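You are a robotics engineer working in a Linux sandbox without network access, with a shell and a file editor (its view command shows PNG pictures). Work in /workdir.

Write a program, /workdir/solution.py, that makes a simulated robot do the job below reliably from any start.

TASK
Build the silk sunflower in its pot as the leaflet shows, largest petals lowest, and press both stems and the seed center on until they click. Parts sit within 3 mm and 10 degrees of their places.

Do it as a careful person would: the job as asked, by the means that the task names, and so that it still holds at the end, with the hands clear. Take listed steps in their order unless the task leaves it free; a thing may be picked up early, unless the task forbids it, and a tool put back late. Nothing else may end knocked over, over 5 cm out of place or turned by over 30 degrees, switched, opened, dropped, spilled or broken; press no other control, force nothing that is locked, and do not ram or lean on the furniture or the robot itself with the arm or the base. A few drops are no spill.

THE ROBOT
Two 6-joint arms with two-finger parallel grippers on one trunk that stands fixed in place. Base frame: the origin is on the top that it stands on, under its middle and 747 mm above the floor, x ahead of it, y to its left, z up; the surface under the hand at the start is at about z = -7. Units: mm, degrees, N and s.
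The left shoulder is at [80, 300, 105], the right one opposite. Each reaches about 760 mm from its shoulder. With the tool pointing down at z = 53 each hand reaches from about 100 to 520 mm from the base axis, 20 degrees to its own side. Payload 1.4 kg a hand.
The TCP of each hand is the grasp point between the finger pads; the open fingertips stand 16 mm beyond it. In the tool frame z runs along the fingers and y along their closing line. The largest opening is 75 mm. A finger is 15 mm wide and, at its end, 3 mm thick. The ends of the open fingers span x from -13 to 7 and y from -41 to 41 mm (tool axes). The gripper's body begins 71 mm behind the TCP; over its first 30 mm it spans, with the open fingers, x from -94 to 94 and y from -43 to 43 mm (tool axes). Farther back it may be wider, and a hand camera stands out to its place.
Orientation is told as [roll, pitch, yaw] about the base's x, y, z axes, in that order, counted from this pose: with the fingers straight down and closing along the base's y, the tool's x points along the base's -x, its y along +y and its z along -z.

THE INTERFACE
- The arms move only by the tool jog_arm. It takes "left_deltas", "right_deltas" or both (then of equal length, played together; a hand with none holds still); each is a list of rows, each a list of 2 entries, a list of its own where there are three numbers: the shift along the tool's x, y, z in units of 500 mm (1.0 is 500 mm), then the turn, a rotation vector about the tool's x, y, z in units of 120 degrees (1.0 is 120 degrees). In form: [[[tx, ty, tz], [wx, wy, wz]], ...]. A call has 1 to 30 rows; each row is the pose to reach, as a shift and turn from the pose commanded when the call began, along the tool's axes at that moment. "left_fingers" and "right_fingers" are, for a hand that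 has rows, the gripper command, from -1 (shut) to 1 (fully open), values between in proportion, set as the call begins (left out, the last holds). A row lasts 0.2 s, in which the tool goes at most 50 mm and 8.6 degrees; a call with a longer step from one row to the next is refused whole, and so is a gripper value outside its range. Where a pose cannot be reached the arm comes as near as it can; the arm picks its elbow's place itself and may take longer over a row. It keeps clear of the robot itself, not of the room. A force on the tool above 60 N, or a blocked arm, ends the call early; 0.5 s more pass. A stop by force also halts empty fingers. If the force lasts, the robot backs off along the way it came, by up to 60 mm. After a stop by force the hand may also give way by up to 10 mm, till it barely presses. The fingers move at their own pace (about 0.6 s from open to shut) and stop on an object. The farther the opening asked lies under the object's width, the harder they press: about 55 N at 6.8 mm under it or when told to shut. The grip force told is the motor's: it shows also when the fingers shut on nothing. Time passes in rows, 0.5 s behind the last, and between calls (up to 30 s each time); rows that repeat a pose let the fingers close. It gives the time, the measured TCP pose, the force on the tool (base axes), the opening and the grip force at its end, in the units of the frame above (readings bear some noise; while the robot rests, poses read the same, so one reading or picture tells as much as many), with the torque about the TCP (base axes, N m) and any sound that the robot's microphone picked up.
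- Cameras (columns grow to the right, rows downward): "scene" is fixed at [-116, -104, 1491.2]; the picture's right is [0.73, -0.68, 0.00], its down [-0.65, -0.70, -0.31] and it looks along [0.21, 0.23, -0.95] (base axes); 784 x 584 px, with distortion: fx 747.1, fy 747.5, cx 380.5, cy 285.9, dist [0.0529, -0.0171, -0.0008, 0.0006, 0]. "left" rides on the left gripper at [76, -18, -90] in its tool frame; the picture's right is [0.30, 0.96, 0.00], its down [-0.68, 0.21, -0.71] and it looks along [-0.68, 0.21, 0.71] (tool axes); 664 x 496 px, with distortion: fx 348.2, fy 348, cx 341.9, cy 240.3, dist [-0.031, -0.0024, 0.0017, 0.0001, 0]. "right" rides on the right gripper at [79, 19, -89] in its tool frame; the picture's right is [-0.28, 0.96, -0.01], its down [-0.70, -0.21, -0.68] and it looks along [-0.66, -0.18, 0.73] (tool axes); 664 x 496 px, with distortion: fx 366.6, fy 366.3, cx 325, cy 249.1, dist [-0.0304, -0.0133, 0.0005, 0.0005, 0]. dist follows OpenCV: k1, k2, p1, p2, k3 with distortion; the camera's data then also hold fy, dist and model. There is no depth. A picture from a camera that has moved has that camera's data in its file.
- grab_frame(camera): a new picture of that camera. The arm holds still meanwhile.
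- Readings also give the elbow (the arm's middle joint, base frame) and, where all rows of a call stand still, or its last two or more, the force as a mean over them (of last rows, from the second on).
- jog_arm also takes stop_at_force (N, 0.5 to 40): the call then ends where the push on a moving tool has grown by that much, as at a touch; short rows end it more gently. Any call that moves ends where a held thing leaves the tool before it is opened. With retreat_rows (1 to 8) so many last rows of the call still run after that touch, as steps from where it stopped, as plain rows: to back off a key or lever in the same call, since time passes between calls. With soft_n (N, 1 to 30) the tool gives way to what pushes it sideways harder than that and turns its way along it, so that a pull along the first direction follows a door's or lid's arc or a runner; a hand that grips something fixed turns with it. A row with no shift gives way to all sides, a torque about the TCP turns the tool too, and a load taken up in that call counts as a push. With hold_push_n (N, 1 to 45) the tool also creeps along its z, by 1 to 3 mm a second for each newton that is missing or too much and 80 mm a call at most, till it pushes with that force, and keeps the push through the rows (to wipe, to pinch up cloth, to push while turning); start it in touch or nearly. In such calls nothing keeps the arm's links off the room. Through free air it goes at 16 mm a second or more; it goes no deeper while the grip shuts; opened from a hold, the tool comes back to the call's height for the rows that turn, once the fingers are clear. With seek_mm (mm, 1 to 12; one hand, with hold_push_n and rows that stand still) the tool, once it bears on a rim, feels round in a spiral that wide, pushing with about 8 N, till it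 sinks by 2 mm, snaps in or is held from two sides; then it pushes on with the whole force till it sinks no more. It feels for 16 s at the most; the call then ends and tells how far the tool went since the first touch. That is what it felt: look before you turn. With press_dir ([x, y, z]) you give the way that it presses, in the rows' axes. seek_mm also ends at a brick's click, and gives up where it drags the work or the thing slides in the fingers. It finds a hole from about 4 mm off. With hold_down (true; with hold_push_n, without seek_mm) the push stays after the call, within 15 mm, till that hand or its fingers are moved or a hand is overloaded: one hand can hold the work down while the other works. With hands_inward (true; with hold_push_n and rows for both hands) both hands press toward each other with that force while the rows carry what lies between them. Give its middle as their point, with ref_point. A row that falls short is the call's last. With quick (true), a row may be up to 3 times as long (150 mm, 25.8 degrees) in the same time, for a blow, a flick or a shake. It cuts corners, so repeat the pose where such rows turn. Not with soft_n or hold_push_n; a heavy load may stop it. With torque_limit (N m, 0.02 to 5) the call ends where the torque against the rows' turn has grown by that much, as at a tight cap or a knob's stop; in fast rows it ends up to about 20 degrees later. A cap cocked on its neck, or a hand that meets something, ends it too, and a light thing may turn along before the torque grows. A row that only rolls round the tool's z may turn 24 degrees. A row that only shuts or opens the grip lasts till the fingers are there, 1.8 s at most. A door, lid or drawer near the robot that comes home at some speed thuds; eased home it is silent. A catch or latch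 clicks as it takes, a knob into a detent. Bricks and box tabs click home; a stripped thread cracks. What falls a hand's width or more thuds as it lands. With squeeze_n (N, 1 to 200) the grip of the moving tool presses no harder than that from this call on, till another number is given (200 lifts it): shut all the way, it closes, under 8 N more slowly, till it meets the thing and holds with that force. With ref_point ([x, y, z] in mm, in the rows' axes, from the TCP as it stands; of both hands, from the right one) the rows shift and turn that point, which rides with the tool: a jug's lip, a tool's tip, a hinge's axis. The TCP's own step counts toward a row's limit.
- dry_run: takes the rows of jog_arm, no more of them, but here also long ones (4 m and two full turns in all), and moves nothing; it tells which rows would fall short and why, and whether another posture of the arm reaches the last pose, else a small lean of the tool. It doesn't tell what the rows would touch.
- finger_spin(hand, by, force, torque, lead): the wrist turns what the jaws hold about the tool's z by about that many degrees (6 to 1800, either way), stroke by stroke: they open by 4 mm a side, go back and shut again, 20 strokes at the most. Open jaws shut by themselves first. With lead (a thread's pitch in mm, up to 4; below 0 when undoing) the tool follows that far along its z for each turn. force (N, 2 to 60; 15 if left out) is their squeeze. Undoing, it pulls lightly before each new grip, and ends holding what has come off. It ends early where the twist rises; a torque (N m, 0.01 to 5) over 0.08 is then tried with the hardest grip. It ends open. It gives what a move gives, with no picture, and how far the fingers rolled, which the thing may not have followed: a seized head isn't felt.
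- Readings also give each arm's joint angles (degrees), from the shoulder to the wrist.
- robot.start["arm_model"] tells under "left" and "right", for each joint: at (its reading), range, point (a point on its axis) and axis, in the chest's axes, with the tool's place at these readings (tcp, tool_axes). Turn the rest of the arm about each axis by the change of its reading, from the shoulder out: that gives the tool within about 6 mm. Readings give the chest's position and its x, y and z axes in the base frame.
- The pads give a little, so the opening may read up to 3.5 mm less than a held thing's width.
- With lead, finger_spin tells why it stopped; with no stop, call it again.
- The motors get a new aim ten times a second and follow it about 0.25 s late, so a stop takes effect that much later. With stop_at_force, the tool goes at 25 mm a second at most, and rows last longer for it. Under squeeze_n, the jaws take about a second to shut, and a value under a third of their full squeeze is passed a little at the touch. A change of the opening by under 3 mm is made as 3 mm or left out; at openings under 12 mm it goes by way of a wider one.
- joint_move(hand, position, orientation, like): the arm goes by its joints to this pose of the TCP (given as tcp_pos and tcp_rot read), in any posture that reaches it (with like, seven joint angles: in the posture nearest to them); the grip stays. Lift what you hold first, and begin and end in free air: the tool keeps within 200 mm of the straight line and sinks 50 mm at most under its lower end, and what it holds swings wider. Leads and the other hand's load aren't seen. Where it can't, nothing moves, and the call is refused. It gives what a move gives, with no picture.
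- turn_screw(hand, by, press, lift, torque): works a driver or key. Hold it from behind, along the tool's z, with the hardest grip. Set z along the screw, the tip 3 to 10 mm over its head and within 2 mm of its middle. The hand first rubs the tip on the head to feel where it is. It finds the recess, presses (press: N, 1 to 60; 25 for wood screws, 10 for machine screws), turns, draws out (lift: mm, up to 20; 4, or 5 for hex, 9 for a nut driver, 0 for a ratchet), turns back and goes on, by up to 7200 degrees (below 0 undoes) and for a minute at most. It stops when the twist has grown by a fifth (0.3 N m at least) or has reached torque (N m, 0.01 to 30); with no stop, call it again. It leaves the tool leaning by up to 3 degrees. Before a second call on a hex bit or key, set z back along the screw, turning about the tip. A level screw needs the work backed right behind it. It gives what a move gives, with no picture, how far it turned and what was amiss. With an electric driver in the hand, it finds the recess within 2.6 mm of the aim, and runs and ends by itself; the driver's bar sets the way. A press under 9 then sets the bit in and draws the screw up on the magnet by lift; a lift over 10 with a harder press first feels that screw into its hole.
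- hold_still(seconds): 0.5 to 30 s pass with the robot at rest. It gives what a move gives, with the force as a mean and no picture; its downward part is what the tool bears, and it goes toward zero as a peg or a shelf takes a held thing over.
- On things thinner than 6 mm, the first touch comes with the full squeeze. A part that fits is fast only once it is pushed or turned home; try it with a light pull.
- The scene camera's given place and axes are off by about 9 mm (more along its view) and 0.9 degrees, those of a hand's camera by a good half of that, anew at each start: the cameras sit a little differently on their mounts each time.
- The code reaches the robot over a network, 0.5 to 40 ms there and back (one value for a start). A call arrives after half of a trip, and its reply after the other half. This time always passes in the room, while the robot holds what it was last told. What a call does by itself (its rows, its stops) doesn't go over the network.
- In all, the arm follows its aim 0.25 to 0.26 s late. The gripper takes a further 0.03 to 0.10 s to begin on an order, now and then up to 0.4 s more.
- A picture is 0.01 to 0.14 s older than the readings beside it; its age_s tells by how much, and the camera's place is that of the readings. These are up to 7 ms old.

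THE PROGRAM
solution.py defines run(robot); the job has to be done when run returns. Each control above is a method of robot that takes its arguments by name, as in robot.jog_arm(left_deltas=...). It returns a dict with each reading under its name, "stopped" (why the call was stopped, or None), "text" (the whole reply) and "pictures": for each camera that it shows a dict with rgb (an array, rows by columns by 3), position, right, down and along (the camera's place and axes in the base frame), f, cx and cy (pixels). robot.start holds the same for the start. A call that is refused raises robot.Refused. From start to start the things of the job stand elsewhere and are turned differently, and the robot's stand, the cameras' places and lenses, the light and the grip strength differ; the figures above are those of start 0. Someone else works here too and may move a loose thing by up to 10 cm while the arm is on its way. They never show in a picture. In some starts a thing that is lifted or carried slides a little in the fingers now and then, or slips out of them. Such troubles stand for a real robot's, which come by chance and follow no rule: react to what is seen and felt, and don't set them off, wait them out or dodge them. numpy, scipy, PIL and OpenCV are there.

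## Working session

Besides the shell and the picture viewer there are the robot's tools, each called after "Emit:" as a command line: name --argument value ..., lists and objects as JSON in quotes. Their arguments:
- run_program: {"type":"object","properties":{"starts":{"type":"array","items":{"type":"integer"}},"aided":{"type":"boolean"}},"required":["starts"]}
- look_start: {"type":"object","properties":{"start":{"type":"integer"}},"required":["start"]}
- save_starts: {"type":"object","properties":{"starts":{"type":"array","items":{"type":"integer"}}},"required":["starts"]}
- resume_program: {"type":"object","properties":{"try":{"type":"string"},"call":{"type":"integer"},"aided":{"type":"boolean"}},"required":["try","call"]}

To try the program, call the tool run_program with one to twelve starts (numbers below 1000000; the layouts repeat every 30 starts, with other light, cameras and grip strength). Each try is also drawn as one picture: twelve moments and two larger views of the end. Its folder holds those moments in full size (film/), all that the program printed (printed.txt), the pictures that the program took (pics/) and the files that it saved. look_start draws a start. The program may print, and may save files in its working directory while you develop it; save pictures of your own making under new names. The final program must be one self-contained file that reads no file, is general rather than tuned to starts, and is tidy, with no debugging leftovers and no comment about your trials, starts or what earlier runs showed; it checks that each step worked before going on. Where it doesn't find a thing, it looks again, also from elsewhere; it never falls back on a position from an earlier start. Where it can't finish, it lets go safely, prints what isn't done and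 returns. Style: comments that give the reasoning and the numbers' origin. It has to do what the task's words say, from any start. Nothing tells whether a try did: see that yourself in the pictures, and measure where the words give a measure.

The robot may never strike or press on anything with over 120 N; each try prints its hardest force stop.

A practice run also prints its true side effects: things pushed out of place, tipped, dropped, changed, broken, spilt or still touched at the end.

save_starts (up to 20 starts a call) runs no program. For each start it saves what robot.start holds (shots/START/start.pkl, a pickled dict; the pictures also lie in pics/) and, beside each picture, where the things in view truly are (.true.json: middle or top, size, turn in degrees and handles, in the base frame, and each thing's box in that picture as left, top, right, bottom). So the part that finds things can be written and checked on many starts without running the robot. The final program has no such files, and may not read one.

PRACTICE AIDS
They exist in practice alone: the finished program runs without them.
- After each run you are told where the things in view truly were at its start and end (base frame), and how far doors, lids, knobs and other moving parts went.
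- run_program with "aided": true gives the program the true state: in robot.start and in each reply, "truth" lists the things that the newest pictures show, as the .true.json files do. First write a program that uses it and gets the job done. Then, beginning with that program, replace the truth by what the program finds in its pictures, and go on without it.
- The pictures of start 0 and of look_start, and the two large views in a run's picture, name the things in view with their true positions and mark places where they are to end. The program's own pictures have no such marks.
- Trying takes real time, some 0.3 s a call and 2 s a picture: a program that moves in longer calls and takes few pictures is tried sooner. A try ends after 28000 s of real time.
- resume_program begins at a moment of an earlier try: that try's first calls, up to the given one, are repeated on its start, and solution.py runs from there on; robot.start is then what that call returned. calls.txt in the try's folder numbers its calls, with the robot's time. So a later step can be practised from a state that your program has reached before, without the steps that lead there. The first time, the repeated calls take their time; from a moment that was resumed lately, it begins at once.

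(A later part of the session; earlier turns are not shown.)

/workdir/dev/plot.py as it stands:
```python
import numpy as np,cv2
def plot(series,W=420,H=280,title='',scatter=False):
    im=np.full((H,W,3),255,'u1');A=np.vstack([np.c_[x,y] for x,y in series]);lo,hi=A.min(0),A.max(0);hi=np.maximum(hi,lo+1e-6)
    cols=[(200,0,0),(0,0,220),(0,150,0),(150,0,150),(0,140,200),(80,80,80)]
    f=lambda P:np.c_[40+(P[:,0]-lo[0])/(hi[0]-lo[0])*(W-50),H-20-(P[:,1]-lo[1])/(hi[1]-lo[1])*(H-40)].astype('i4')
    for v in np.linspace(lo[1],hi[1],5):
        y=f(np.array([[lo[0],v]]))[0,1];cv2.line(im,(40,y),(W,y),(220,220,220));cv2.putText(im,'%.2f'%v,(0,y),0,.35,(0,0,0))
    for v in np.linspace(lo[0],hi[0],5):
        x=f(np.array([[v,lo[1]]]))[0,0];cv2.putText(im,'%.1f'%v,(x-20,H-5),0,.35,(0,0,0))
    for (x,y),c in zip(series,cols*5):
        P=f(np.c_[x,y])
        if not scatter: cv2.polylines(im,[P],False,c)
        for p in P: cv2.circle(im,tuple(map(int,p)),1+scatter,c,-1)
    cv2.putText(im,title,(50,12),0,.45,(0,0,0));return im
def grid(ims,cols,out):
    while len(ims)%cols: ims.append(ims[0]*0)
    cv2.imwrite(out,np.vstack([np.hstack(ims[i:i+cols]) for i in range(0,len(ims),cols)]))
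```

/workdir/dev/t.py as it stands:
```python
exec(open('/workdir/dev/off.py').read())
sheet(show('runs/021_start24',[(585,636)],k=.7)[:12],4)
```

```bash
cd /workdir; sed -n 1,30p dev/src/10_math.py; cat dev/src/50_view.py; cat dev/src/40_arm.py
```

```text
"""Builds the silk sunflower: lower stem, bow, two leaves, upper stem, calyx, three petal rings, seed center.

The arms first calibrate themselves on what their cameras see, then look the table over. For each
part one hand measures part and peg with its own camera, grips the part, sees how it sits in the
fingers, threads it on while feeling for a touch, presses it until it clicks where it should, and
looks at how it sits. When a step fails, what is known is brought up to date and it is tried again.

Units are mm, degrees and newtons. A pose is a place p and a matrix R whose columns are its axes.
"""
import re
from contextlib import suppress
from functools import cached_property, lru_cache

import cv2
import numpy as np
from scipy import ndimage
from scipy.spatial.transform import Rotation

UP = np.array([0.0, 0.0, 1.0])
TOOL_DOWN = np.diag([-1.0, 1.0, -1.0])  # tool axes at roll = pitch = yaw = 0


class Trouble(Exception):
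    """A step did not work out; the message says what was seen or felt."""


class Cramped(Trouble):
    """No posture or path keeps the wanted room."""


# ---------------------------------------------------------------------------------------------
# Pictures
# ---------------------------------------------------------------------------------------------
# A whole finger and its carriage as faces n . (x, y from the pad, z) <= d, to tell what they hide.
FINGER_FACES = [np.array([[0, -1, 0, 0], [0, 0, 1, 15], [1, 0, 0.06, 6.8], [-0.8, 0, 0.6, 14], [0, 0.95, 0.3, 7.2]]),
                np.array([[0, 0, 1, -62], [1, 0, 0, 15], [-1, 0, 0, 100]], float)]


def behind_fingers(eye, points, opening, margin=1.2):
    """Whether the fingers cut the lines from the eye to the points (all in the tool frame)."""
    hidden = np.zeros(points.shape[:-1], bool)
    for sign in (1, -1):
        for faces in FINGER_FACES:
            normals = faces[:, :3] * [1, sign, 1]
            closing = (points - eye) @ normals.T + 1e-9
            share = (faces[:, 3] + margin + faces[:, 1] * opening / 2 - normals @ eye) / closing
            enter, leave = np.where(closing < 0, share, 0).max(-1), np.where(closing > 0, share, 1).min(-1)
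            hidden |= np.maximum(enter, 0) < np.minimum(leave, 1)
    return hidden


def camera_axes(picture):
    u, _, v = np.linalg.svd(np.array([picture["right"], picture["down"], picture["along"]], float).T)
    return u @ v


class View:
    """A picture with its lens and its camera's place; for a hand camera, the calibrated place."""

    def __init__(self, picture, arm=None):
        self.rgb = np.ascontiguousarray(picture["rgb"][..., :3], np.uint8)
        self.focal = np.array([picture["f"], picture.get("fy", picture["f"])], float)
        self.centre = np.array([picture["cx"], picture["cy"]], float)
        self.dist = np.array(picture.get("dist", np.zeros(5)), float)
        self.place, self.axes = np.array(picture["position"], float), camera_axes(picture)
        self.arm, self.steady = arm, False
        if arm is not None:
            R = self.axes @ arm.told_mount[1].T
            self.reading = inverse(arm.side, self.place - R @ arm.told_mount[0], R)
            self.play, self.width, self.steady = arm.play.copy(), arm.width, steady(arm.side, self.reading)
            self.relocate()

    @cached_property
    def smooth(self):
        return cv2.GaussianBlur(self.rgb.astype(np.float32), (0, 0), 0.6)

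    def relocate(self):
        arm = self.arm
        self.tool = p, R = arm.pose_at(arm.true_joints(self.reading, self.play))
        self.place, self.axes = p + R @ arm.mount[0], R @ arm.mount[1]

    def bend(self, xy):
        k1, k2, p1, p2, k3 = self.dist
        x, y = xy[..., 0], xy[..., 1]
        r2 = np.minimum(x * x + y * y, 2.5)  # the polynomial folds back far outside the picture
        k = 1 + r2 * (k1 + r2 * (k2 + r2 * k3))
        return np.stack([x * k + 2 * p1 * x * y + p2 * (r2 + 2 * x * x),
                         y * k + 2 * p2 * x * y + p1 * (r2 + 2 * y * y)], -1)

    def pixels(self, points):
        c = (points - self.place) @ self.axes
        return self.bend(c[..., :2] / np.maximum(c[..., 2:], 1e-3 * norm(c)[..., None])) * self.focal + self.centre

    def flat(self, pixels):
        """Where a pinhole camera with unit focal length would show these pixels."""
        seen = (np.asarray(pixels, float) - self.centre) / self.focal
        xy = seen
        for _ in range(6):
            xy = xy + seen - self.bend(xy)
        return xy

    def inside(self, pixels, border=2):
        high = np.array(self.rgb.shape[1::-1]) - 1 - border
        return np.all((pixels >= border) & (pixels <= high), -1)

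    def shows(self, points):
        """Whether points lie in the picture and are not hidden by this hand's fingers."""
        shown = self.inside(self.pixels(points), 5)
        if self.arm is not None:
            p, R = self.tool
            shown &= ~behind_fingers(self.arm.mount[0], (points - p) @ R, self.width)
        return shown

    def zoom(self, point):
        """Pixels per mm at a point."""
        return self.focal[0] / max((point - self.place) @ self.axes[:, 2], 1.0)


# ---------------------------------------------------------------------------------------------
# One arm: what its readings mean, and how to bring it somewhere.
# ---------------------------------------------------------------------------------------------
# A link lies at its motor's reading plus an offset (new at each start), a sag under the arm's
# weight and half the gear play behind the last motion. These numbers come from camera fits.
SAG = np.array([0.0, 0.046, 0.055, 0.29, 0.87, 1.0])  # degrees per N m
PLAY = np.array([0.135, 0.015, 0.0, 0.0, 0.06, 0.035])  # degrees; weight holds joints 2 to 4 to one side
FOOT_TILT = np.array([0.0, -1.05, 0.0])  # the first joint's axis leans back against the table
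FULL_OPENING = 75.0
ROW_MM, ROW_DEGREES = 32.0, 7.0  # well under the limits of 50 mm and 8.6 degrees
# Friction alone leaves a joint up to 1.3 degrees behind its command; these lags are pushes of 3 to 10 N.
TOUCH_LAG, RUB_LAG, MOST_LAG = 1.8, 2.4, 3.2


class Arm:
    def __init__(self, rig, name):
        self.rig, self.name, self.side = rig, name, SIDES[name]
        self.foot = foot_of(self.side)
        self.offset, self.sag, self.play = np.zeros(6), SAG.copy(), np.zeros(6)
        self.tilt, self.shift = turn(FOOT_TILT), np.zeros(3)
        self.reading = None
        self.opening = FULL_OPENING  # as last ordered
        self.held = None  # a Thing in the tool frame
        self.source = None  # the held thing as it lay on the table
        self.tries = 0  # to put the held thing on the flower
        self.way_out = None  # the height to which the hand has to rise straight before it travels
        self.shyness = 0.0  # more room (mm) for the robot's guard once that has stopped the arm, less in a fix
        self.favour = 1.0  # falls as this arm fails with the present part, so that the other one gets its turn
        self.trips = 1  # free moves since the command was last taken from the readings
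        self.note(rig.robot.start)
        self.command = p, R = forward(self.side, self.reading)
        picture = rig.robot.start["pictures"][name]
        self.told_mount = R.T @ (picture["position"] - p), R.T @ camera_axes(picture)
        self.mount = self.told_mount
        self.home = self.reading
        self.rest = self.reading  # where it waits while the other arm works
        self.anchor(np.zeros(3))

    def anchor(self, error):
        """The readings are trimmed so that, as the arm starts, its TCP lies where it is read, but for `error`."""
        read, reckoned = forward(self.side, self.home)[0], self.pose_at(self.true_joints(self.home))[0]
        self.shift = self.shift + read + error - reckoned

    def note(self, reply):
        """Merge the rounded pose and joint readings, and follow the play in the gears."""
        name = self.name
        q = np.array(reply[name + "_joint angles"], float)[REAL_JOINTS]
        p, R = forward(self.side, q)
        told = Rotation.from_euler("xyz", reply[name + "_tcp_rot"], degrees=True).as_matrix() @ TOOL_DOWN
        misfit = np.r_[reply[name + "_tcp_pos"] - p, turn_of(told @ R.T), np.zeros(6)]
        q = q + np.linalg.lstsq(np.vstack([jacobian(self.side, q), np.eye(6)]), misfit, rcond=None)[0]
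        if self.reading is not None:
            self.play = np.clip(self.play - (q - self.reading), -PLAY, PLAY)
        self.reading = q
        self.force = np.array(reply.get(name + "_mean force", reply[name + "_force"]), float)
        self.width = float(reply[name + "_gripper_width"])

    def true_joints(self, reading, play=0.0):
        return reading + self.offset + self.sag * gravity_torque(self.side, reading) + play

    def reading_for(self, q):
        return 2 * q - self.true_joints(q)

    def placed(self, points):
        return (points - self.foot) @ self.tilt.T + self.foot + self.shift

    def pose_at(self, q):
        p, R = forward(self.side, q)
        return self.placed(p), self.tilt @ R

    @property
    def q(self):
        return self.true_joints(self.reading, self.play)

    @property
    def pose(self):
        return self.pose_at(self.q)

    @property
    def lag(self):
        return inverse(self.side, *self.command) - self.reading

    def point(self, spot):
        p, R = self.pose
        return p + R @ spot

    def solve(self, p, R):
        """True joint angles for tool poses, and the degrees that the motors have left to a stop."""
        q = inverse(self.side, (p - self.foot - self.shift) @ self.tilt + self.foot, self.tilt.T @ R)
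        q = np.where(np.isnan(q), -360.0, q)
        return q, joint_room(self.reading_for(q))

    def reach(self, p, R):
        q, room = self.solve(p, R)
        if np.min(room) < 0.3:
            raise Trouble("a pose is out of the %s arm's reach" % self.name)
        return q

    def heading(self, point):
        return bearing_of(point - self.foot)

    def load(self):
        return np.zeros((0, 4)) if self.held is None else self.held.balls()

    def hand(self, opening=0.0):
        return np.vstack([hand_balls(max(self.width, self.opening, opening), self.told_mount[0]), self.load()])

    def balls(self, q):
        middles, radii = arm_balls(self, q, self.hand())
        return middles[0], radii

    def gaps(self, q, hand, without=()):
        return clearance(self, q, hand, self.rig.solids(self, without) + self.rig.bounds(without))

    def choose_rest(self):
        """High up, as far to its own side and as little ahead as the room allows."""
        headings, out = (a.ravel() for a in np.meshgrid(self.side * np.arange(-20.0, 81, 10), [215, 270, 330, 390]))
        q = inverse(self.side, self.foot + out[:, None] * level(headings) + 320 * UP, tool_axes(headings, 45.0))
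        hand = self.hand(FULL_OPENING)
        middles, radii = arm_balls(self, q, hand)
        aside, ahead = (self.side * middles[..., 1] - radii).min(1), (middles[..., 0] + radii).max(1)
        gaps = clearance(self, q, hand, [*self.rig.fixed.values(), *self.rig.bounds()])
        self.rest = q[np.argmax(20 * np.minimum(gaps, 50) + np.minimum(aside, 250) - 0.3 * ahead)]

    def send(self, poses, opening=None, **options):
        """Command tool poses as the motors read them, 30 rows at most."""
        p0, R0 = self.command
        rows = [[(R0.T @ (p - p0) / 500).tolist(), (turn_of(R0.T @ R) / 120).tolist()] for p, R in poses]
        if opening is not None:
            self.opening = min(opening, FULL_OPENING)
            options[self.name + "_fingers"] = 2 * self.opening / FULL_OPENING - 1
        try:
            reply = self.rig.note(self.rig.robot.jog_arm(**{self.name + "_deltas": rows}, **options))
        except self.rig.robot.Refused as refusal:
            raise Trouble("a move was refused (%s)" % refusal) from refusal
        if reply["stopped"] or "out of reach" in reply["text"]:
            # After a stop the command is the measured pose. Else it lies within the row that fell
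            # short, which for a short row tells more than the readings do.
            way, row = [self.command, *poses], int((re.findall(r"row (\d+)", reply["text"]) or [1])[0])
            short = not reply["stopped"] and norm(way[row][0] - way[row - 1][0]) < 8
            self.command = way[row - 1] if short else forward(self.side, self.reading)
            self.trips = 1
            self.shyness += 6.0 * ("would meet" in reply["text"])
            raise Trouble("the %s arm fell short (%s)" % (self.name, reply["stopped"] or "out of reach"))
        self.command = poses[-1]
        # A joint that turned back within the call has its play on the side of its last long stretch.
        joints = inverse(self.side, *map(np.array, zip(*poses)))
        for q in joints:
            self.play = np.where(np.abs(joints[-1] - q) > 1.5, PLAY * np.sign(q - joints[-1]), self.play)

    def drive(self, corners, speed=1.0, opening=None):
        """Go through motor postures, easing in and out, and come to rest."""
        corners = [inverse(self.side, *self.command), *corners]
        fine = np.vstack([between(a, b, 3) for a, b in zip(corners, corners[1:])])
        p, R = forward(self.side, fine)
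        turned = norm(turn_of(R[1:] @ R[:-1].transpose(0, 2, 1)))
        effort = np.r_[0, np.cumsum(np.maximum(norm(np.diff(p, axis=0)) / ROW_MM, turned / ROW_DEGREES))] / speed
        pace = np.r_[0.35, 0.8, np.ones(max(int(np.ceil(effort[-1] - 2.15)), 0)), 0.75, 0.25, 0.0]
        marks = np.cumsum(pace) / pace.sum() * effort[-1]
        poses = list(zip(*forward(self.side, np.stack([np.interp(marks, effort, joint) for joint in fine.T], 1))))
        for first in range(0, len(poses), 30):
            self.send(poses[first:first + 30], opening if first == 0 else None)

    def travel(self, q, opening=None, margin=25.0):
        """Go to a true posture round whatever is in the way."""
        self.withdraw()
        hand = self.hand(opening or 0.0)
        for gap in (margin, 16.0, 10.0):
            path = find_path(self.q, q, lambda x: self.gaps(x, hand), gap, self.rig.rng)
            if path:
                break
        else:
            raise Cramped("no clear way for the %s arm" % self.name)
        self.drive([self.reading_for(q) for q in path], 1.0 if self.held is None else 0.7, opening)
        # Friction leaves the tool to either side of its command, so over many free moves the
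        # readings also tell where the command lies.
        self.trips += 1
        lag = np.clip(self.lag, -TOUCH_LAG, TOUCH_LAG)
        self.command = forward(self.side, self.reading + lag * min(1 - 1 / self.trips, 0.9))

    def approach(self, p, R, opening=None):
        """Go to a pose from which the hand will work straight down."""
        self.travel(self.reach(p, R), opening)
        self.way_out = p[2]

    def withdraw(self):
        way_out, self.way_out = self.way_out, None
        if way_out is not None:
            p, R = self.pose
            heights = np.linspace(p[2], max(way_out, p[2]), 12)
            room = self.solve(p + (heights - p[2])[:, None] * UP, np.tile(R, (12, 1, 1)))[1]
            top = heights[max(np.cumprod(room > 0.5).sum() - 1, 0)]
            if top > p[2] + 3:
                self.line(at_height(p, top), R)

    def line(self, p, R=None, speed=0.4, opening=None):
        """Go straight to a true tool pose."""
        p0, R0 = self.pose
        turning = np.zeros(3) if R is None else turn_of(R @ R0.T)
        shares = np.linspace(0, 1, int(max(norm(p - p0) / 10, norm(turning) / 5)) + 2)[1:, None]
        self.drive(self.reading_for(self.reach(p0 + shares * (p - p0), turn(shares * turning) @ R0)), speed, opening)

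    def nudge(self, shift, turned=np.eye(3)):
        """Move the command a little; False if the arm is under strain or the motors may not aim there."""
        p, R = self.pose_at(self.true_joints(inverse(self.side, *self.command)))
        with suppress(Trouble):
            self.send([forward(self.side, self.reading_for(self.reach(p + shift, turned @ R)))])
            return np.abs(self.lag).max() < MOST_LAG
        return False

    def steer(self, error):
        """A sideways correction that does not overshoot even if just one joint comes unstuck."""
        J = jacobian(self.side, self.q)
        alone = norm(J[:2].T) * np.abs(np.linalg.solve(J, np.r_[unit(error[:2]), 0, 0, 0, 0]))
        return error[:2] * 0.85 / max(alone.max(), 1.2)

    def centre(self, spot, goal, within=0.45):
        """Bring the tool point `spot` over the goal. The joints stick and slip, so it takes tries."""
        for attempt in range(14):
            error = goal - self.point(spot)
            there = norm(error[:2]) < within + 0.03 * attempt and abs(error[2]) < 2.0 + 0.1 * attempt
            if there or not self.nudge(np.r_[self.steer(error), np.clip(0.4 * error[2], -3, 3)]):
                return

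    def creep(self, spot, goal, step=2.0, slack=0.0, limit=TOUCH_LAG):
        """Move `spot` straight down or up to the goal, steering by the readings; False if it is held up.

        Errors under `slack` are let be: once a part is on its peg, the peg knows better.
        """
        way = np.sign(goal[2] - self.point(spot)[2])
        for _ in range(int(abs(goal[2] - self.point(spot)[2]) / step) + 25):
            error = goal - self.point(spot)
            if way * error[2] < 0.6:
                return True
            bearing = self.lag * np.sign(push_offsets(self.side, self.q, spot, 1.0))
            aside = self.steer(error) * max(1 - slack / max(norm(error[:2]), 1e-6), 0)
            shift = np.r_[np.clip(aside, -2, 2), way * np.clip(0.6 * way * error[2], 0.8, step)]
            if way < 0 and bearing.max() > limit or not self.nudge(shift):
                break
        return False

    def relax(self):
        """Take the push off, all but a trace: a pull of 1 N can open a push fit."""
        with suppress(Trouble):
            self.drive([self.reading + np.clip(0.3 * self.lag, -0.4, 0.4)], 0.4)

    def fingers(self, opening, squeeze=None):
        """Give the fingers time to get there, even if the robot ends a call early."""
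        for _ in range(3):
            with suppress(Trouble):
                self.send([self.command] * 7, opening, **({} if squeeze is None else {"squeeze_n": squeeze}))
                return

    def look(self):
        return View(self.rig.picture(self.name), self)
```

```bash
cd /workdir; cat dev/devkit.py; cat dev/ed.py; cat dev/off.py; ls /tmp/*.py /tmp/*.pkl; ls runs | tail -20; df -h . | tail -1
```

```text
import pickle, json, time, os, traceback
DEBUG = {}
import builtins
def note(*a):
    with open('notes.txt','a') as f: builtins.print(*a,file=f)
SAID={}
def say(*a):
    k=str(a[:2])[:70] if not str(a[0]).startswith('   [') else str(a[1])[:40];SAID[k]=SAID.get(k,0)+1
    if SAID[k]<3: builtins.print(' '.join(map(str,a))[:170])
class Tap:
    """records every call"""
    def __init__(s, robot): s.r=robot; s.start=robot.start; s.Refused=robot.Refused; s.n=0; s.tag=''; s.log=[('start',{},robot.start,'')]; s.truth={}
    def __getattr__(s, name):
        f=getattr(s.r,name)
        def call(**kw):
            rep=f(**kw); s.n+=1; s.log.append((name,kw,{k:v for k,v in rep.items() if k!='pictures'},s.tag))
            extra=[l for l in rep['text'].split('\n') if name=='jog_arm' and not l.startswith(('t:','left_','right_','chest','left joints','right joints','stops so far'))]
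            if extra: (note if extra==['heard: snap'] else print)('   [%d]'%s.n,extra)
            return rep
        return call
KK={'planter':'POT','lower':'LOWER','upper':'UPPER','bow':'BOW','silk leaf':'LEAF','calyx':'CALYX','large':'LARGE','middle':'MIDDLE','small':'SMALL','seed':'SEED'}
def truth_refind(rig,th,shift):
    for a in rig.arms: rig.use(a)
    T=rig.robot.grab_frame(camera='scene')['truth'];k=th.kind;s=rig.scale;c=[]
    for t in T:
        if any(n in t['name'] and globals()[v] is k for n,v in KK.items()):
            R=turn([0,0,t['yaw']]);c.append((at_height(t['centre'],th.p[2])-(40*s*R[:,0] if k is LEAF else -15.5*s*R[:,1] if k is BOW else 0)+shift*[1,1,0],R))
    th.p,th.R=min(c,key=lambda x:norm(x[0]-th.p))
def truth_things(rig):
    T=rig.robot.start['truth']; pot=[t for t in T if 'planter' in t['name']][0];rig.table=pot['foot_top_z'][0]+2;s=pot['size'][0]/100
    K={'planter':POT,'lower':LOWER,'upper':UPPER,'bow':BOW,'silk leaf':LEAF,'calyx':CALYX,'large':LARGE,'middle':MIDDLE,'small':SMALL,'seed':SEED}
    for t in T:
        c=np.array(t['centre']);sz=np.array(t['size']);R=turn([0,0,t['yaw']])
        if t['name']=='leaflet':
            rig.fixed['leaflet']=Box(c-R[:,1]*32,R@turn([-27,0,0]),[sz[0]/2+15,20,sz[2]*.57]);rig.fixed['back']=Box(c+R[:,1]*32,R@turn([27,0,0]),[sz[0]/2+15,20,sz[2]*.57])
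        elif t['name']=='stem block': rig.loose.append(Thing(BLOCK,at_height(c,rig.table+34*s),R,s))
        for n,k in K.items():
            if n in t['name']:
                p=at_height(c,rig.table+k.tall*s)-(40*s*R[:,0] if k is LEAF else -15.5*s*R[:,1] if k is BOW else 0)
                (rig.flower if k is POT else rig.loose).append(Thing(k,p,R,s))
def overlay(v,model,f,half=None,k=3,size=240,centre=None):
    R=f.R*f.scale;c=v.pixels(f.p if centre is None else centre);half=half or size/k/2;k=size/half/2
    M=np.array([[-k,0,size/2+k*c[0]],[0,-k,size/2+k*c[1]]]) if v.arm else np.array([[k,0,size/2-k*c[0]],[0,k,size/2-k*c[1]]])
    im=cv2.warpAffine(np.ascontiguousarray(v.rgb[...,::-1]),M,(size,size),flags=cv2.INTER_CUBIC);im=(255*(im/255.)**.8).astype('u1')
    for e in model.edges(np.linalg.solve(R,v.place-f.p)):
        if not len(e.points): continue
        e=e.keep(v.shows(f.p+e.points@R.T))
        if not len(e.points): continue
        px,n=e.drawn(v,f.p,R);w,s=nearest_edges(v,px,n,e.tint,2.)
        for a,g in zip(px,s):
            a=M@np.r_[a,1];cv2.circle(im,(int(a[0]*16),int(a[1]*16)),10,(255,255,255) if g>.25 else (255,0,255),-1,shift=4)
    cv2.putText(im,' '.join('%.2f'%s for s in f.shares),(2,12),0,.4,(0,0,255))
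    return im
def hook(robot):
    """log fits and views"""
    G=globals();G['print']=lambda *a:(str(a[0]).endswith(' is on.') or str(a[0]).startswith('   blocked') or say(*a),note(*a));fm=G['fit_model'];DEBUG.update(ims=[],views=[],fits=[])
    def fit(model,views,p,R,scale,spread,*a,**k):
        f=fm(model,views,p,R,scale,spread,*a,**k);v=views[-1];low=max(model.lowest,model.profile[-1,1]);big=max(model.profile[:,0].max()*1.5,-low*.65,20)
        im=overlay(v,model,f,half=big*v.zoom(f.p),centre=f.p+f.R[:,2]*low/2,size=200);cv2.putText(im,'%d:%d'%(len(DEBUG['ims']),robot.n),(2,196),0,.4,(0,0,255));DEBUG['ims'].append(im)
        DEBUG['fits'].append((robot.n,[x.index for x in views],p,R,scale,spread,a,k,model.profile,model.lowest))
        note('      fit#%d [%d]'%(len(DEBUG['ims'])-1,robot.n),'shares',np.round(f.shares,2),'moved',(f.p-p).round(2),'turn',turn_of(R.T@f.R).round(1),'scale %.3f'%f.scale);return f
    G['fit_model']=fit;init=View.__init__
    def vinit(s,picture,arm=None):
        init(s,picture,arm);s.index=len(DEBUG['views']);cv2.imwrite('v%03d.png'%s.index,s.rgb[...,::-1]);DEBUG['views'].append(dict(picture={k:v for k,v in picture.items() if k!='rgb'},arm=arm and arm.name,play=arm and s.play,width=arm and s.width,call=robot.n,tag=robot.tag))
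    View.__init__=vinit;sp=G['spot']
    def spot2(view,*a):
        L=sp(view,*a)
        note('   spot v%d %s'%(view.index,view.arm.name[0] if view.arm else 'S'),' '.join('%s(%.0f,%.0f)%.2f/%.1f'%(t.thing.kind.name[:5],*t.thing.p[:2],t.score,t.whole) for t in L));return L
    G['spot']=spot2
def dump(robot,rig):
    pickle.dump(dict(log=robot.log,views=DEBUG['views'],fits=DEBUG['fits'],cal=[(a.offset,a.tilt,a.sag,a.mount) for a in rig.arms],shifts=[a.shift for a in rig.arms],specks=DEBUG.get('specks')),open('dump.pkl','wb'))
    ims=DEBUG['ims']
    for k in range(0,len(ims),48):
        x=ims[k:k+48];x+=[x[0]*0]*(-len(x)%8);cv2.imwrite('fits%d.jpg'%(k//48),np.vstack([np.hstack(x[i:i+8]) for i in range(0,len(x),8)]))
import io
def _named():
    return {n:v for n,v in globals().items() if isinstance(v,(Kind,type)) or callable(v) and getattr(v,'__globals__',None) is globals()}
def freeze(rig):
    ids={id(v):n for n,v in _named().items() if n not in('Rig','_Rig')};ids[id(rig.robot)]='@robot';ids[id(rig)]='@rig';f=io.BytesIO()
    class P(pickle.Pickler):
        def persistent_id(s,o): return '@none' if isinstance(o,list) and o and isinstance(o[0],View) else ids.get(id(o))
    P(f).dump(rig.__dict__);return f.getvalue()
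def thaw(data,robot):
    C=globals().get('_Rig',Rig);rig=C.__new__(C);N=dict(_named(),**{'@robot':robot,'@rig':rig})
    class U(pickle.Unpickler):
        def persistent_load(s,n): return [] if n=='@none' else N[n]
    rig.__dict__=U(io.BytesIO(data)).load();return rig
def verdict(robot):
    """compact summary of the true end state (aided only)"""
    if 'truth' not in robot.start: return
    T=robot.grab_frame(camera='scene')['truth'];pot=[t for t in T+robot.start['truth'] if 'planter' in t['name']][0];s=pot['size'][0]/100;c=np.array(pot['centre']);bow=[t['yaw'] for e in robot.log[::-1] for t in e[2].get('truth') or [] if 'bow' in t['name']]+[0]
    builtins.print('TRUE',' '.join('%s %.0f/%.0f/%s%s'%([v for n,v in KK.items() if n in t['name']][0][:3],(t['centre'][2]-c[2])/s,norm((t['centre']-c)[:2]),t['tilt'],'/%.0f'%wrap(t['yaw']-bow[0]) if 'silk' in t['name'] else '') for t in T if any(n in t['name'] for n in KK) and t is not pot),'cpu %.0f mem %d'%(time.process_time(),__import__('resource').getrusage(0).ru_maxrss//1024))
_thaw=thaw
def thaw(data,robot):
    rig=_thaw(data,robot);rig.__dict__.setdefault('rounds',0)
    for a in rig.arms: a.__dict__.setdefault('favour',1.0);a.__dict__.setdefault('shift',np.zeros(3))
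    if 'home' not in a.__dict__: rig.clicks=sum(t.kind in CLICK_DEPTH for t in rig.flower)+(rig.clicks>0 and bool(rig.unchecked))
    return rig
import glob
def sub(f,a,b,n=1):
    f=f if '/' in f else glob.glob('/workdir/dev/src/%s*'%f)[0]
    s=open(f).read();assert a in s,(f,a);open(f,'w').write(s.replace(a,b,n))
def cut(f,a,b,new):
    """replace from a up to (not including) b; b None = to the end"""
    f=f if '/' in f else glob.glob('/workdir/dev/src/%s*'%f)[0]
    s=open(f).read();i=s.index(a);j=len(s) if b is None else s.index(b,i+1);open(f,'w').write(s[:i]+new+s[j:])
"""offline helpers: load the sources and replay a log"""
import glob,sys,os,types
sys.path.insert(0,'/workdir/dev')
for f in ['/workdir/dev/devkit.py']+sorted(glob.glob('/workdir/dev/src/[1-8]*.py')): exec(compile(open(f).read(),f,'exec'))
from plot import plot,grid
np.set_printoptions(suppress=True,precision=2,linewidth=220)
def replay(run):
    log=pickle.load(open(run+'/log.pkl','rb'))
    rig=Rig(types.SimpleNamespace(start=log[0][2])); views=[]
    for k,(name,kw,rep,tag) in enumerate(log):
        if name=='grab_frame':
            c=kw['camera'];v=View(rep['pictures'][c],None if c=='scene' else rig.arms[list(SIDES).index(c)]);v.tag=tag;v.call=k;v.truth=rep.get('truth');views.append(v)
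            if c!='scene': v.fused=v.arm.reading.copy()
        elif 'left_tcp_pos' in rep:
            rig.note(rep)
            for a in rig.arms:
                if a.name+'_deltas' in kw:
                    p0,R0=a.command;poses=[(p0+R0@np.array(t)*500,R0@turn(np.array(w)*120)) for t,w in kw[a.name+'_deltas']]
                    J=inverse(a.side,*map(np.array,zip(*poses)))
                    for q in J: a.play=np.where(np.abs(J[-1]-q)>1.5,PLAY*np.sign(q-J[-1]),a.play)
                    p,R=poses[-1];p1,R1=forward(a.side,a.reading);a.command=p+.1*(p1-p),turn(.1*turn_of(R1@R.T))@R
    return rig,views,log

def cached(run):
    """replayed and calibrated old-format run"""
    f=run+'/cal.pkl';rig,V,log=replay(run)
    if os.path.exists(f): st=pickle.load(open(f,'rb'))
    else:
        pts=calibrate(rig.arms,[v for v in V if v.tag=='cal']);print(run,np.median(DEBUG['err']).round(3),DEBUG['x'][:,12:].ravel())
        st=[(a.offset,a.tilt,a.sag,a.mount) for a in rig.arms],pts;pickle.dump(st,open(f,'wb'))
    for a,x in zip(rig.arms,st[0]): a.offset,a.tilt,a.sag,a.mount=x
    for v in V:
        if v.arm: v.relocate()
    rig.specks=st[1]
    return rig,V,log[0][2]['truth']
RUNS=[os.path.dirname(f) for f in sorted(glob.glob('/workdir/runs/01[01]*/ba.pkl'))]

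def load(run):
    d=pickle.load(open(run+'/dump.pkl','rb'));rig=Rig(types.SimpleNamespace(start=d['log'][0][2]));V=[]
    for a,x in zip(rig.arms,d['cal']): a.offset,a.tilt,a.sag,a.mount=x
    for r in d['views']:
        a=r['arm'] and rig.arms[list(SIDES).index(r['arm'])]
        if a: a.play,a.width=r['play'],r['width']
        v=View(dict(r['picture'],rgb=cv2.imread(run+'/v%03d.png'%len(V))[...,::-1]),a);v.index=len(V);v.tag,v.call=r['tag'],r['call'];V.append(v)
    return rig,V,d

def track(run,first,last,spot=(0,0,10),step=1):
    """print the tool's way between two calls"""
    rig,V,d=load(run)
    for a in rig.arms: a.play=np.zeros(6)
    for k,(name,kw,rep,tag) in enumerate(d['log']):
        if 'left_tcp_pos' not in rep or k==0: continue
        rig.note(rep)
        for a in rig.arms:
            if a.name+'_deltas' in kw:
                p0,R0=a.command;t,w=kw[a.name+'_deltas'][-1];a.command=p0+R0@np.array(t)*500,R0@turn(np.array(w)*120)
                if len(kw[a.name+'_deltas'])>8:
                    (p,R),(p1,R1)=a.command,forward(a.side,a.reading);a.command=p+.1*(p1-p),turn(.1*turn_of(R1@R.T))@R
                if first<=k<=last and k%step==0: print(k,a.name[0],a.point(np.array(spot,float)).round(1),'lag',a.lag.round(1),'F',a.force,'w',a.width)

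def show(run,calls,out='viz/a.jpg',cols=3,k=.8,cam=None):
    """pictures taken at these calls (or in ranges), upright"""
    d=pickle.load(open(run+'/dump.pkl','rb'));ims=[]
    for i,r in enumerate(d['views']):
        if any(r['call']==c if np.isscalar(c) else c[0]<=r['call']<=c[1] for c in calls):
            im=cv2.imread(run+'/v%03d.png'%i);im=np.ascontiguousarray(im[::-1,::-1]) if r['arm'] else cv2.resize(im,(664,496))
            cv2.putText(im,'%s %d'%(run[-7:],r['call']),(4,20),0,.7,(0,0,255),2);ims.append(cv2.resize(im,None,fx=k,fy=k,interpolation=cv2.INTER_AREA))
    return ims
def sheet(ims,cols=3,out='viz/a.jpg'):
    ims=list(ims)+[ims[0]*0]*(-len(ims)%cols);cv2.imwrite(out,np.vstack([np.hstack(ims[i:i+cols]) for i in range(0,len(ims),cols)]))

def truths(run):
    d=pickle.load(open(run+'/dump.pkl','rb'))
    return [(k,rep['truth']) for k,(name,kw,rep,tag) in enumerate(d['log']) if rep.get('truth')]
def history(run,key,first=0,last=99999,tol=1.0):
    """print a thing's true place whenever it changes"""
    old={}
    for k,T in truths(run):
        for t in T:
            if key in t['name'] and first<=k<=last:
                x=np.r_[t['centre'],t['yaw']];n=t.get('id',t['name'])
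                if all(np.abs(x-o).max()>tol for o in old.get(n,[])[-2:]): print(k,t['name'][:14],t['centre'],t['size'],t['yaw'],t.get('foot_top_z'));old.setdefault(n,[]).append(x)

def held_history(run,tol=1.6):
    """true place of whatever is between the fingers, in the tool frame (as read), when it changes"""
    rig,V,d=load(run);old=None
    for k,(name,kw,rep,tag) in enumerate(d['log']):
        if 'left_tcp_pos' not in rep or k==0 or not rep.get('truth'): continue
        rig.note(rep)
        for a in rig.arms:
            if rep[a.name+'_grasp_force']>8 and a.width>3:
                p,R=a.pose;t=min(rep['truth'],key=lambda t:norm(t['centre']-p)*(1 if old and t['name']==old[0] else 3));x=(t['centre']-p)@R
                yield k,t,x,R,a.width,rep[a.name+'_grasp_force'];old=(t['name'],x)
def fitims(run,ids):
    out=[]
    for i in ids:
        im=cv2.imread(run+'/fits%d.jpg'%(i//48));j=i%48;out.append(im[j//8*200:j//8*200+200,j%8*200:j%8*200+200])
    return out

class Stop(Exception): pass
class NoRobot:
    Refused=KeyError;n=0
    def __getattr__(s,n):
        def f(**kw): raise Stop(n)
        return f
def snap(run,call=None):
    S=pickle.load(open('runs/'+run+'/snaps.pkl','rb'));return thaw(S[max(k for k in S if call is None or k<=call)],NoRobot())
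def why(arm,q,hand=None,without=()):
    """the nearest things to a posture"""
    rig=arm.rig;hand=arm.hand() if hand is None else hand;m,r=arm_balls(arm,q,hand);m=m[0];c=len(hand);o=rig.other(arm);om,orr=o.balls(o.q)
    N=[('stand%d'%i,s) for i,s in enumerate(STAND)]+[('guard%d'%i,s) for i,s in enumerate(GUARD)]+list(rig.fixed.items())+[('other',Balls(om,orr+12))]+[(t.kind.name,s) for t in rig.loose+rig.flower+rig.unchecked if t not in without for s in t.solids()]+list(zip(('table','wall'),rig.bounds(without)))
    L=[((s.distance(m)-r).min(),n,(s.distance(m)-r).argmin()) for n,s in N]+[((norm(m[:c,None]-m[None,-5:])-r[:c,None]-r[-5:]).min(),'own',0),(Post(arm.foot,85,60,170).distance(m[0])-r[0],'camshoulder',0)]
    return ' '.join('%s#%d:%.0f'%(n,b,g) for g,n,b in sorted(L)[:4])
note=lambda *a:None

def cmdtrack(run,first,last):
    """commanded against read tool place"""
    d=pickle.load(open('runs/'+run+'/dump.pkl','rb'));rig=Rig(types.SimpleNamespace(start=d['log'][0][2]))
    for k,(name,kw,rep,tag) in enumerate(d['log']):
        if 'left_tcp_pos' not in rep or k==0: continue
        rig.note(rep)
        for a in rig.arms:
            if a.name+'_deltas' in kw:
                p0,R0=a.command;rows=kw[a.name+'_deltas'];t,w=rows[-1];a.command=p0+R0@np.array(t)*500,R0@turn(np.array(w)*120);dp=a.command[0]-p0
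                if len(rows)>8:
                    (p,R),(p1,R1)=a.command,forward(a.side,a.reading);a.command=p+.1*(p1-p),turn(.1*turn_of(R1@R.T))@R
                if first<=k<=last: print(k,len(rows),'dcmd',dp.round(1),'cz %.1f'%a.command[0][2],forward(a.side,a.reading)[0].round(1),'q',a.reading[1:4].round(1),'lag',a.lag[1:4].round(1),'F',a.force)

def entry(run,at,first,last,key,pegkey,step=1):
    """the held part's end against the peg, as thought and as true"""
    R=snap(run,at);arm=[a for a in R.arms if a.held is not None][0];end=arm.held.on_axis(arm.held.kind.length);peg=peg_of(R.flower).p
    rig,V,d=load('runs/'+run)
    for a in rig.arms: a.play=np.zeros(6)
    for k,(name,kw,rep,tag) in enumerate(d['log']):
        if 'left_tcp_pos' not in rep or k==0: continue
        rig.note(rep)
        for a in rig.arms:
            if a.name+'_deltas' in kw:
                p0,R0=a.command;t,w=kw[a.name+'_deltas'][-1];a.command=p0+R0@np.array(t)*500,R0@turn(np.array(w)*120)
                if len(kw[a.name+'_deltas'])>8:
                    (p,R),(p1,R1)=a.command,forward(a.side,a.reading);a.command=p+.1*(p1-p),turn(.1*turn_of(R1@R.T))@R
                if first<=k<=last and k%step==0:
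                    T=[[t for t in rep.get('truth',[]) if n in t['name']] for n in (key,pegkey)];s=''
                    if all(T): t=min(T[0],key=lambda t:norm(t['centre']-a.pose[0]));s='true %s tilt %s peg %s'%((np.array(t['centre'])-T[1][0]['centre']).astype(int),t['tilt'],np.int0(T[1][0]['centre'][:2]) if hasattr(np,'int0') else np.array(T[1][0]['centre'][:2],int))
                    print(k,(a.point(end)-peg).round(1),'lag',a.lag[1:4].round(1),'F',a.force.round().astype(int),s)

class LazyViews:
    def __init__(s,run,rig,d): s.run,s.rig,s.d=run,rig,d
    def __len__(s): return len(s.d['views'])
    def __getitem__(s,i):
        r=s.d['views'][i];a=r['arm'] and s.rig.arms[list(SIDES).index(r['arm'])]
        if a: a.play,a.width=r['play'],r['width']
        v=View(dict(r['picture'],rgb=cv2.imread(s.run+'/v%03d.png'%i)[...,::-1]),a);v.index=i;v.call=r['call'];return v
    def at(s,a,b): return [s[i] for i,r in enumerate(s.d['views']) if a<=r['call']<=b]
def load(run):
    d=pickle.load(open(run+'/dump.pkl','rb'));rig=Rig(types.SimpleNamespace(start=d['log'][0][2]))
    for a,x in zip(rig.arms,d['cal']): a.offset,a.tilt,a.sag,a.mount=x
    for a,x in zip(rig.arms,d.get('shifts',[])): a.shift=x
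    return rig,LazyViews(run,rig,d),d

def handcrop(v,k=2.0,size=300,label=''):
    px=v.pixels(v.tool[0]+v.tool[1]@[0,0,12]);M=np.array([[-k,0,size/2+k*px[0]],[0,-k,size/2+k*px[1]]]);im=cv2.warpAffine(np.ascontiguousarray(v.rgb[...,::-1]),M,(size,size),flags=cv2.INTER_CUBIC);im=(255*(im/255.)**.7).astype('u1')
    cv2.putText(im,'%s %d w%.1f'%(label,v.call,v.width),(2,12),0,.45,(0,0,255));return im
def _rays(s,px):
    xy=s.flat(px);return unit(np.concatenate([xy,np.ones_like(xy[...,:1])],-1)@s.axes.T)
View.rays=_rays

def picview(run,n,arm,width):
    """a view from a run without a dump"""
    f='runs/%s/pics/%03d_%s'%(run,n,arm.name);arm.width=width;arm.play=np.zeros(6)
    v=View(dict(json.load(open(f+'.json')),rgb=cv2.imread(f+'.png')[...,::-1]),arm);v.call=n;return v

def lags(run,at,first,last,snaprun=None):
    """lags from a snapshot on"""
    rig=snap(snaprun or run,at);d=pickle.load(open('runs/'+run+'/dump.pkl','rb'))
    for k,(name,kw,rep,tag) in enumerate(d['log']):
        if k<=at or k>last or name!='jog_arm': continue
        rig.note(rep)
        for a in rig.arms:
            if a.name+'_deltas' in kw:
                p0,R0=a.command;rows=kw[a.name+'_deltas'];t,w=rows[-1];a.command=p0+R0@np.array(t)*500,R0@turn(np.array(w)*120)
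                if k>=first: print(k,len(rows),a.pose[0].round(1),'dcmd',(a.command[0]-p0).round(1),'lag',a.lag.round(1),'F',a.force.round().astype(int),(rep['stopped'] or '')[:60])
/tmp/a.py
/tmp/b.py
/tmp/bows.pkl
/tmp/c.py
/tmp/c39.py
/tmp/checks.pkl
/tmp/conf.pkl
/tmp/e.py
/tmp/e910.py
/tmp/e9r.py
/tmp/facing.pkl
/tmp/far.pkl
/tmp/far2.pkl
/tmp/final.py
/tmp/g.py
/tmp/h.py
/tmp/h2.py
/tmp/h3.py
/tmp/holds.pkl
/tmp/inhand.pkl
/tmp/m.py
/tmp/pegviews.pkl
/tmp/res.pkl
/tmp/rows.pkl
/tmp/t.py
/tmp/u.py
/tmp/x.py
050_start119
051_start119
052_start118
053_start108
054_start123
054_start124
054_start125
054_start126
054_start127
054_start128
054_start129
054_start130
054_start131
054_start132
055_start124
055_start129
056_start124
057_start124
058_start124
059_start124
/dev/vda        252G   20G   62G  25% /
```

```bash
cd /workdir; ls -lt /tmp/*.py | head -5; cat /tmp/t.py; echo ------; cat /tmp/b.py; echo -----; cat runs/054_start124/printed.txt | cut -c1-200 | head -30; cat runs/054_start129/printed.txt | cut -c1-200 | head -40
```

```text
-rw-r--r-- 1 agent agent    939 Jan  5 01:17 /tmp/u.py
-rw-r--r-- 1 agent agent   1458 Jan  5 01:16 /tmp/t.py
-rw-r--r-- 1 agent agent    401 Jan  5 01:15 /tmp/m.py
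-rw-r--r-- 1 agent agent    571 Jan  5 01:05 /tmp/e.py
-rw-r--r-- 1 agent agent    860 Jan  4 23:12 /tmp/x.py
from off import *
import re
cases=[]
for run in sorted(glob.glob('runs/04[067]_*')+glob.glob('runs/055_*')+glob.glob('runs/03[79]_*')):
    if not os.path.exists(run+'/snaps.pkl'): continue
    rig,V,d=load(run);L=open(run+'/notes.txt').read();S=pickle.load(open(run+'/snaps.pkl','rb'))
    ins=[(m[1],int(m[3])) for m in re.finditer(r'\n(.*): .* mm high, (\d+) degrees askew, leans \d+ (\d+)',L)]
    def add(tag,bow,vs,true):
        for v in vs:
            v.red=has_colour(v.smooth,rig.grey[v.arm],BOW);v.rgb=v.rgb[:,:,:0].copy();v.smooth=None
        cases.append((run[5:],tag,bow,vs,true))
    for k,c in ins:
        if k!='leaf': continue
        at=max(a for a in S if a<c);R=thaw(S[at],NoRobot());rig.grey={a:R.grey[b] for a,b in zip(rig.arms,R.arms)};bow=R.flower[2]
        y=[t['yaw'] for e in d['log'][:c] for t in e[2].get('truth') or [] if 'bow' in t['name']][-1]
        v=V.at(at-5,at);n=len(R.flower)-2
        if v: add('held%d'%n,bow,v[-1:],wrap(y-bow.facing))
        bow2=thaw(S[min(a for a in S if a>=c)],NoRobot()).flower[2];add('insp%d'%n,bow2,V.at(at+1,c)[-2:],wrap(y-bow.facing))
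    if run.endswith('055_start124'):
        for ns,w,t in (([415],22,'held1'),([420,422],75,'insp1'),([482],22,'held2'),([487,489],75,'insp2')): add(t,bow2,[picview('054_start124',n,rig.arms[0],w) for n in ns],-143)
    rig.robot=None
pickle.dump([(a,b,(c.p,c.R,c.scale),vs,t) for a,b,c,vs,t in cases],open('/tmp/bows.pkl','wb'));print(len(cases))
------
from off import *
rig,V,d=load('runs/048_start119')
for k in range(353,390):
    name,kw,rep,tag=d['log'][k]
    if name!='jog_arm': continue
    rig.note(rep);T=rep.get('truth') or [];a=[a for a in rig.arms if a.name+'_deltas' in kw][0];p,R=a.pose
    L=[t for t in T if 'silk' in t['name'] and t['centre'][2]>50]+[t for t in T if 'bow' in t['name']]
    print(k,a.name[0],len(kw[a.name+'_deltas']),p.round(),'y%.0f l%.0f'%(bearing_of(R[:,1])-90,np.degrees(np.arccos(-R[2,2]))),a.width,[(t['name'][:3],t['yaw'],t['tilt'],t['foot_top_z']) for t in L])
-----
The lower stem is on.
The bow is on.
The leaf is on.
The leaf is on.
The upper stem is on.
The calyx is on.
The large petal ring is on.
The middle petal ring is on.
The small petal ring is on.
The seed center is on.
The sunflower is built; all three clicks were heard.
The lower stem is on.
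The bow is on.
The leaf is on.
The leaf is on.
The upper stem is on.
The calyx is on.
The large petal ring is on.
The middle petal ring is on.
Trouble: the left arm fell short (stopped in row 5 (left hand): the held thing left the tool; the commanded pose is now the measured one).
The small petal ring has slipped out of the fingers.
Trouble: the small petal ring is not where it was.
Trouble: the small petal ring is not where it was.
Trouble: the small petal ring is not where it was.
Trouble: the small petal ring is not where it was.
Trouble: the small petal ring is not where it was.
Trouble: the small petal ring is not where it was.
Giving up: not found: small petal ring.
Not done: the small petal ring is not on; the seed center is not on.
```

```bash
cd /workdir; sed -n 95,230p dev/src/74_survey.py
```

```text
    """A picture from above of as many of the points as can be, and how well it shows each (0 to 1)."""
    choices = []
    for arm in rig.arms:
        q, p, R = (column[:700] for column in high_postures(arm))
        places = (p + R @ arm.mount[0])[:, None]
        # Near and steep is best.
        sight = (in_frame(arm, (points - p[:, None]) @ R, 6.0) * unit(places - points)[..., 2] ** 2
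                 * np.minimum(380 / norm(places - points), 1))
        for k in np.argsort(-sight @ weights)[:max(1500 // len(points), 5)]:
            clear = sight[k] * in_sight(places[k], points, rig.solids(arm))
            choices.append((clear @ weights * (1.15 if arm is rig.working else 1), arm, q[k], clear))
    _, arm, q, clear = max(choices, key=lambda choice: choice[0])
    rig.use(arm).travel(q, FULL_OPENING, margin=35)
    return arm.look(), clear


def lacking(rig, kinds):
    known = [thing.kind for thing in rig.loose + rig.flower]
    return {kind for kind in kinds if known.count(kind) < kinds.count(kind)}


def unsettled(thing):
    """A fallen part may lean on another; a ring that has hung stands up to 25 mm higher, on its petals."""
    thing.p, thing.doubt, thing.lean = thing.p + (12 if thing.kind in RINGS else 4) * UP, 30.0, 8.0
    return thing


def nearness(thing, others):
    """How far a thing lies from those of the others that it could be taken for; 130 mm stands for none."""
    alike = [other for other in others if other.kind in LOOK_ALIKE[thing.kind]]
    return np.array([norm(thing.middle - other.middle) for other in alike] + [130.0])


def take_in(rig, view, kinds, need=0.0):
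    """Note what a picture shows: sure things of the kinds that are asked for, and hints.

    The scene camera's place is off by centimetres, and seen aslant a part's height stretches its
    outline; so only a hand camera's steep view of a whole thing is sure, unless close looks there
    have come to nothing. As the `need` grows from 0 to 1, less will do.
    """
    hints = []
    for match in spot(view, rig.grey[view.arm], rig.table, rig.scale, rig.solids(view.arm)):
        thing, kind = match.thing, match.thing.kind
        if view.arm is not None and match.score > 0.7 and kind not in (SEED, BLOCK):  # brown may be a shadow
            rig.widen(thing.p[1] + kind.reach + 30)  # the room goes on that far at least
        if nearness(thing, rig.loose).min() < 30:
            continue
        sure = (view.arm is not None and unit(view.place - thing.p)[2] > 0.66 - 0.15 * need
                and match.whole > 0.85 - 0.4 * need and np.sum(nearness(thing, rig.missed) < 110) < 2 + int(4 * need))
        fallen = lacking(rig, kinds) & rig.fallen & LOOK_ALIKE[kind]
        if kind in RINGS and fallen:  # it may stand on its drooped petals, which hides its size
            kind = fallen.pop()
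            thing = Thing(kind, thing.p, thing.R, thing.scale)
        elif match.score < (0.78 if kind in fallen else 0.86) - 0.15 * need:
            sure = False
        if not sure or kind not in lacking(rig, kinds):
            hints.append(thing)
            continue
        (rig.flower if kind is POT else rig.loose).append(unsettled(thing) if kind in rig.fallen else thing)
        if kind is BLOCK:
            rig.loose += [stem_in(thing, hole, LOWER) for hole in STEM_HOLES]  # until they are told apart
    rig.hints = hints + rig.hints


def search(rig, kinds):
    """Look until things of all these kinds are known: where there are hints, else all over the table."""
    around = np.array([radius * level(a) for radius in (25, 70, 115) for a in range(0, 360, 45)])
    cells = MAP[::7, ::7].reshape(-1, 3)
    cells = cells[np.min([norm(cells - arm.foot) for arm in rig.arms], 0) < 700]
    seen, tried = np.zeros(len(cells)), []
    for need in np.linspace(0, 1, 50):
        wanted = lacking(rig, kinds)
        if not wanted:
            return

        def news(hint):
            """Most for a hint apart from known things and in front of the robot; less after each look at it."""
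            looks = sum(norm(hint.middle - place) < 40 for place in tried)
            return (nearness(hint, rig.loose).min() * 0.4 ** looks * bool(LOOK_ALIKE[hint.kind] & wanted)
                    - norm(hint.middle - [300, 0, 0]) / 100)

        if max(map(news, rig.hints), default=0) < 32:
            take_in(rig, View(rig.picture("scene")), kinds)
        hint = max(rig.hints, key=news, default=None)
        if hint is not None and news(hint) >= 32:
            tried.append(hint.middle)
            view, _ = overview(rig, at_height(hint.middle, hint.p[2]) + around, np.repeat([3.0, 3.0, 1.0], 8))
        else:
            view, clear = overview(rig, cells, np.exp(-4 * seen))
            seen += clear
            tried = tried[1:]  # in time, each hint gets another look
        take_in(rig, view, kinds, need)
    if lacking(rig, kinds):
        raise Lost("not found: " + ", ".join(kind.name for kind in lacking(rig, kinds)))


def stem_in(block, hole, kind):
    return Thing(kind, block.p + block.scale * (block.R @ hole + (kind.tall - BLOCK.tall) * UP), np.eye(3), block.scale)


def nearest_arm(rig, thing):
    """The arm that has a thing nearest to the middle of its reach."""
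    return rig.use(min(rig.arms, key=lambda arm: (abs(norm(thing.middle - arm.foot) - 330) + 100) / arm.favour))


def tell_stems(rig, block):
    """See which of the stems that still wait stands in which hole."""
    arm, guessed = nearest_arm(rig, block), [thing for thing in rig.loose if thing.kind in STEMS]
    kinds = [kind for kind in ORDER[len(rig.flower):] if kind in STEMS]
    ways = [[stem_in(block, hole, kind) for hole, kind in zip(holes, kinds)]
            for holes in (STEM_HOLES, STEM_HOLES[::-1])]
    views, scores = [], np.zeros(2)
    while len(views) < 2 or np.ptp(scores) < 0.3:
        if len(views) == 4:
            raise Missing(block)
        views.append(look_at(arm, block.p + 32 * UP, (42.0, 34.0), 190.0, 30.0, views, guessed))
        scores += [np.mean([fit_thing(stem, views[-1:], 10.0).share for stem in way]) for way in ways]
    rig.loose = [thing for thing in rig.loose if thing not in guessed] + ways[scores.argmax()]


def take_stock(rig):
    """Find whatever is still needed and not known. The tall things come first, for the arms' sake."""
    if not rig.sized:
        search(rig, [POT, BLOCK])
        rig.headroom, pot = FLAT_THINGS, rig.flower[0]
        measure(nearest_arm(rig, pot), pot, 3, sizing=True)
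        rig.scale, rig.table, rig.sized = pot.scale, pot.p[2] - POT.tall * pot.scale, True
        for thing in rig.loose:
            thing.scale, thing.p[2] = rig.scale, rig.table + thing.kind.tall * rig.scale
    search(rig, [kind for kind in ORDER if kind not in STEMS] + [BLOCK] * (UPPER in ORDER[len(rig.flower):]))
    rig.headroom, rig.hints = 0.0, []
    if len(rig.waiting(LOWER)) == 2:
        tell_stems(rig, rig.waiting(BLOCK)[0])
    if not rig.waiting(ORDER[len(rig.flower)]):
        raise Lost("the %s has fallen over" % ORDER[len(rig.flower)].name)
    rig.places += [thing.middle for thing in rig.loose + rig.flower[:1]]
```

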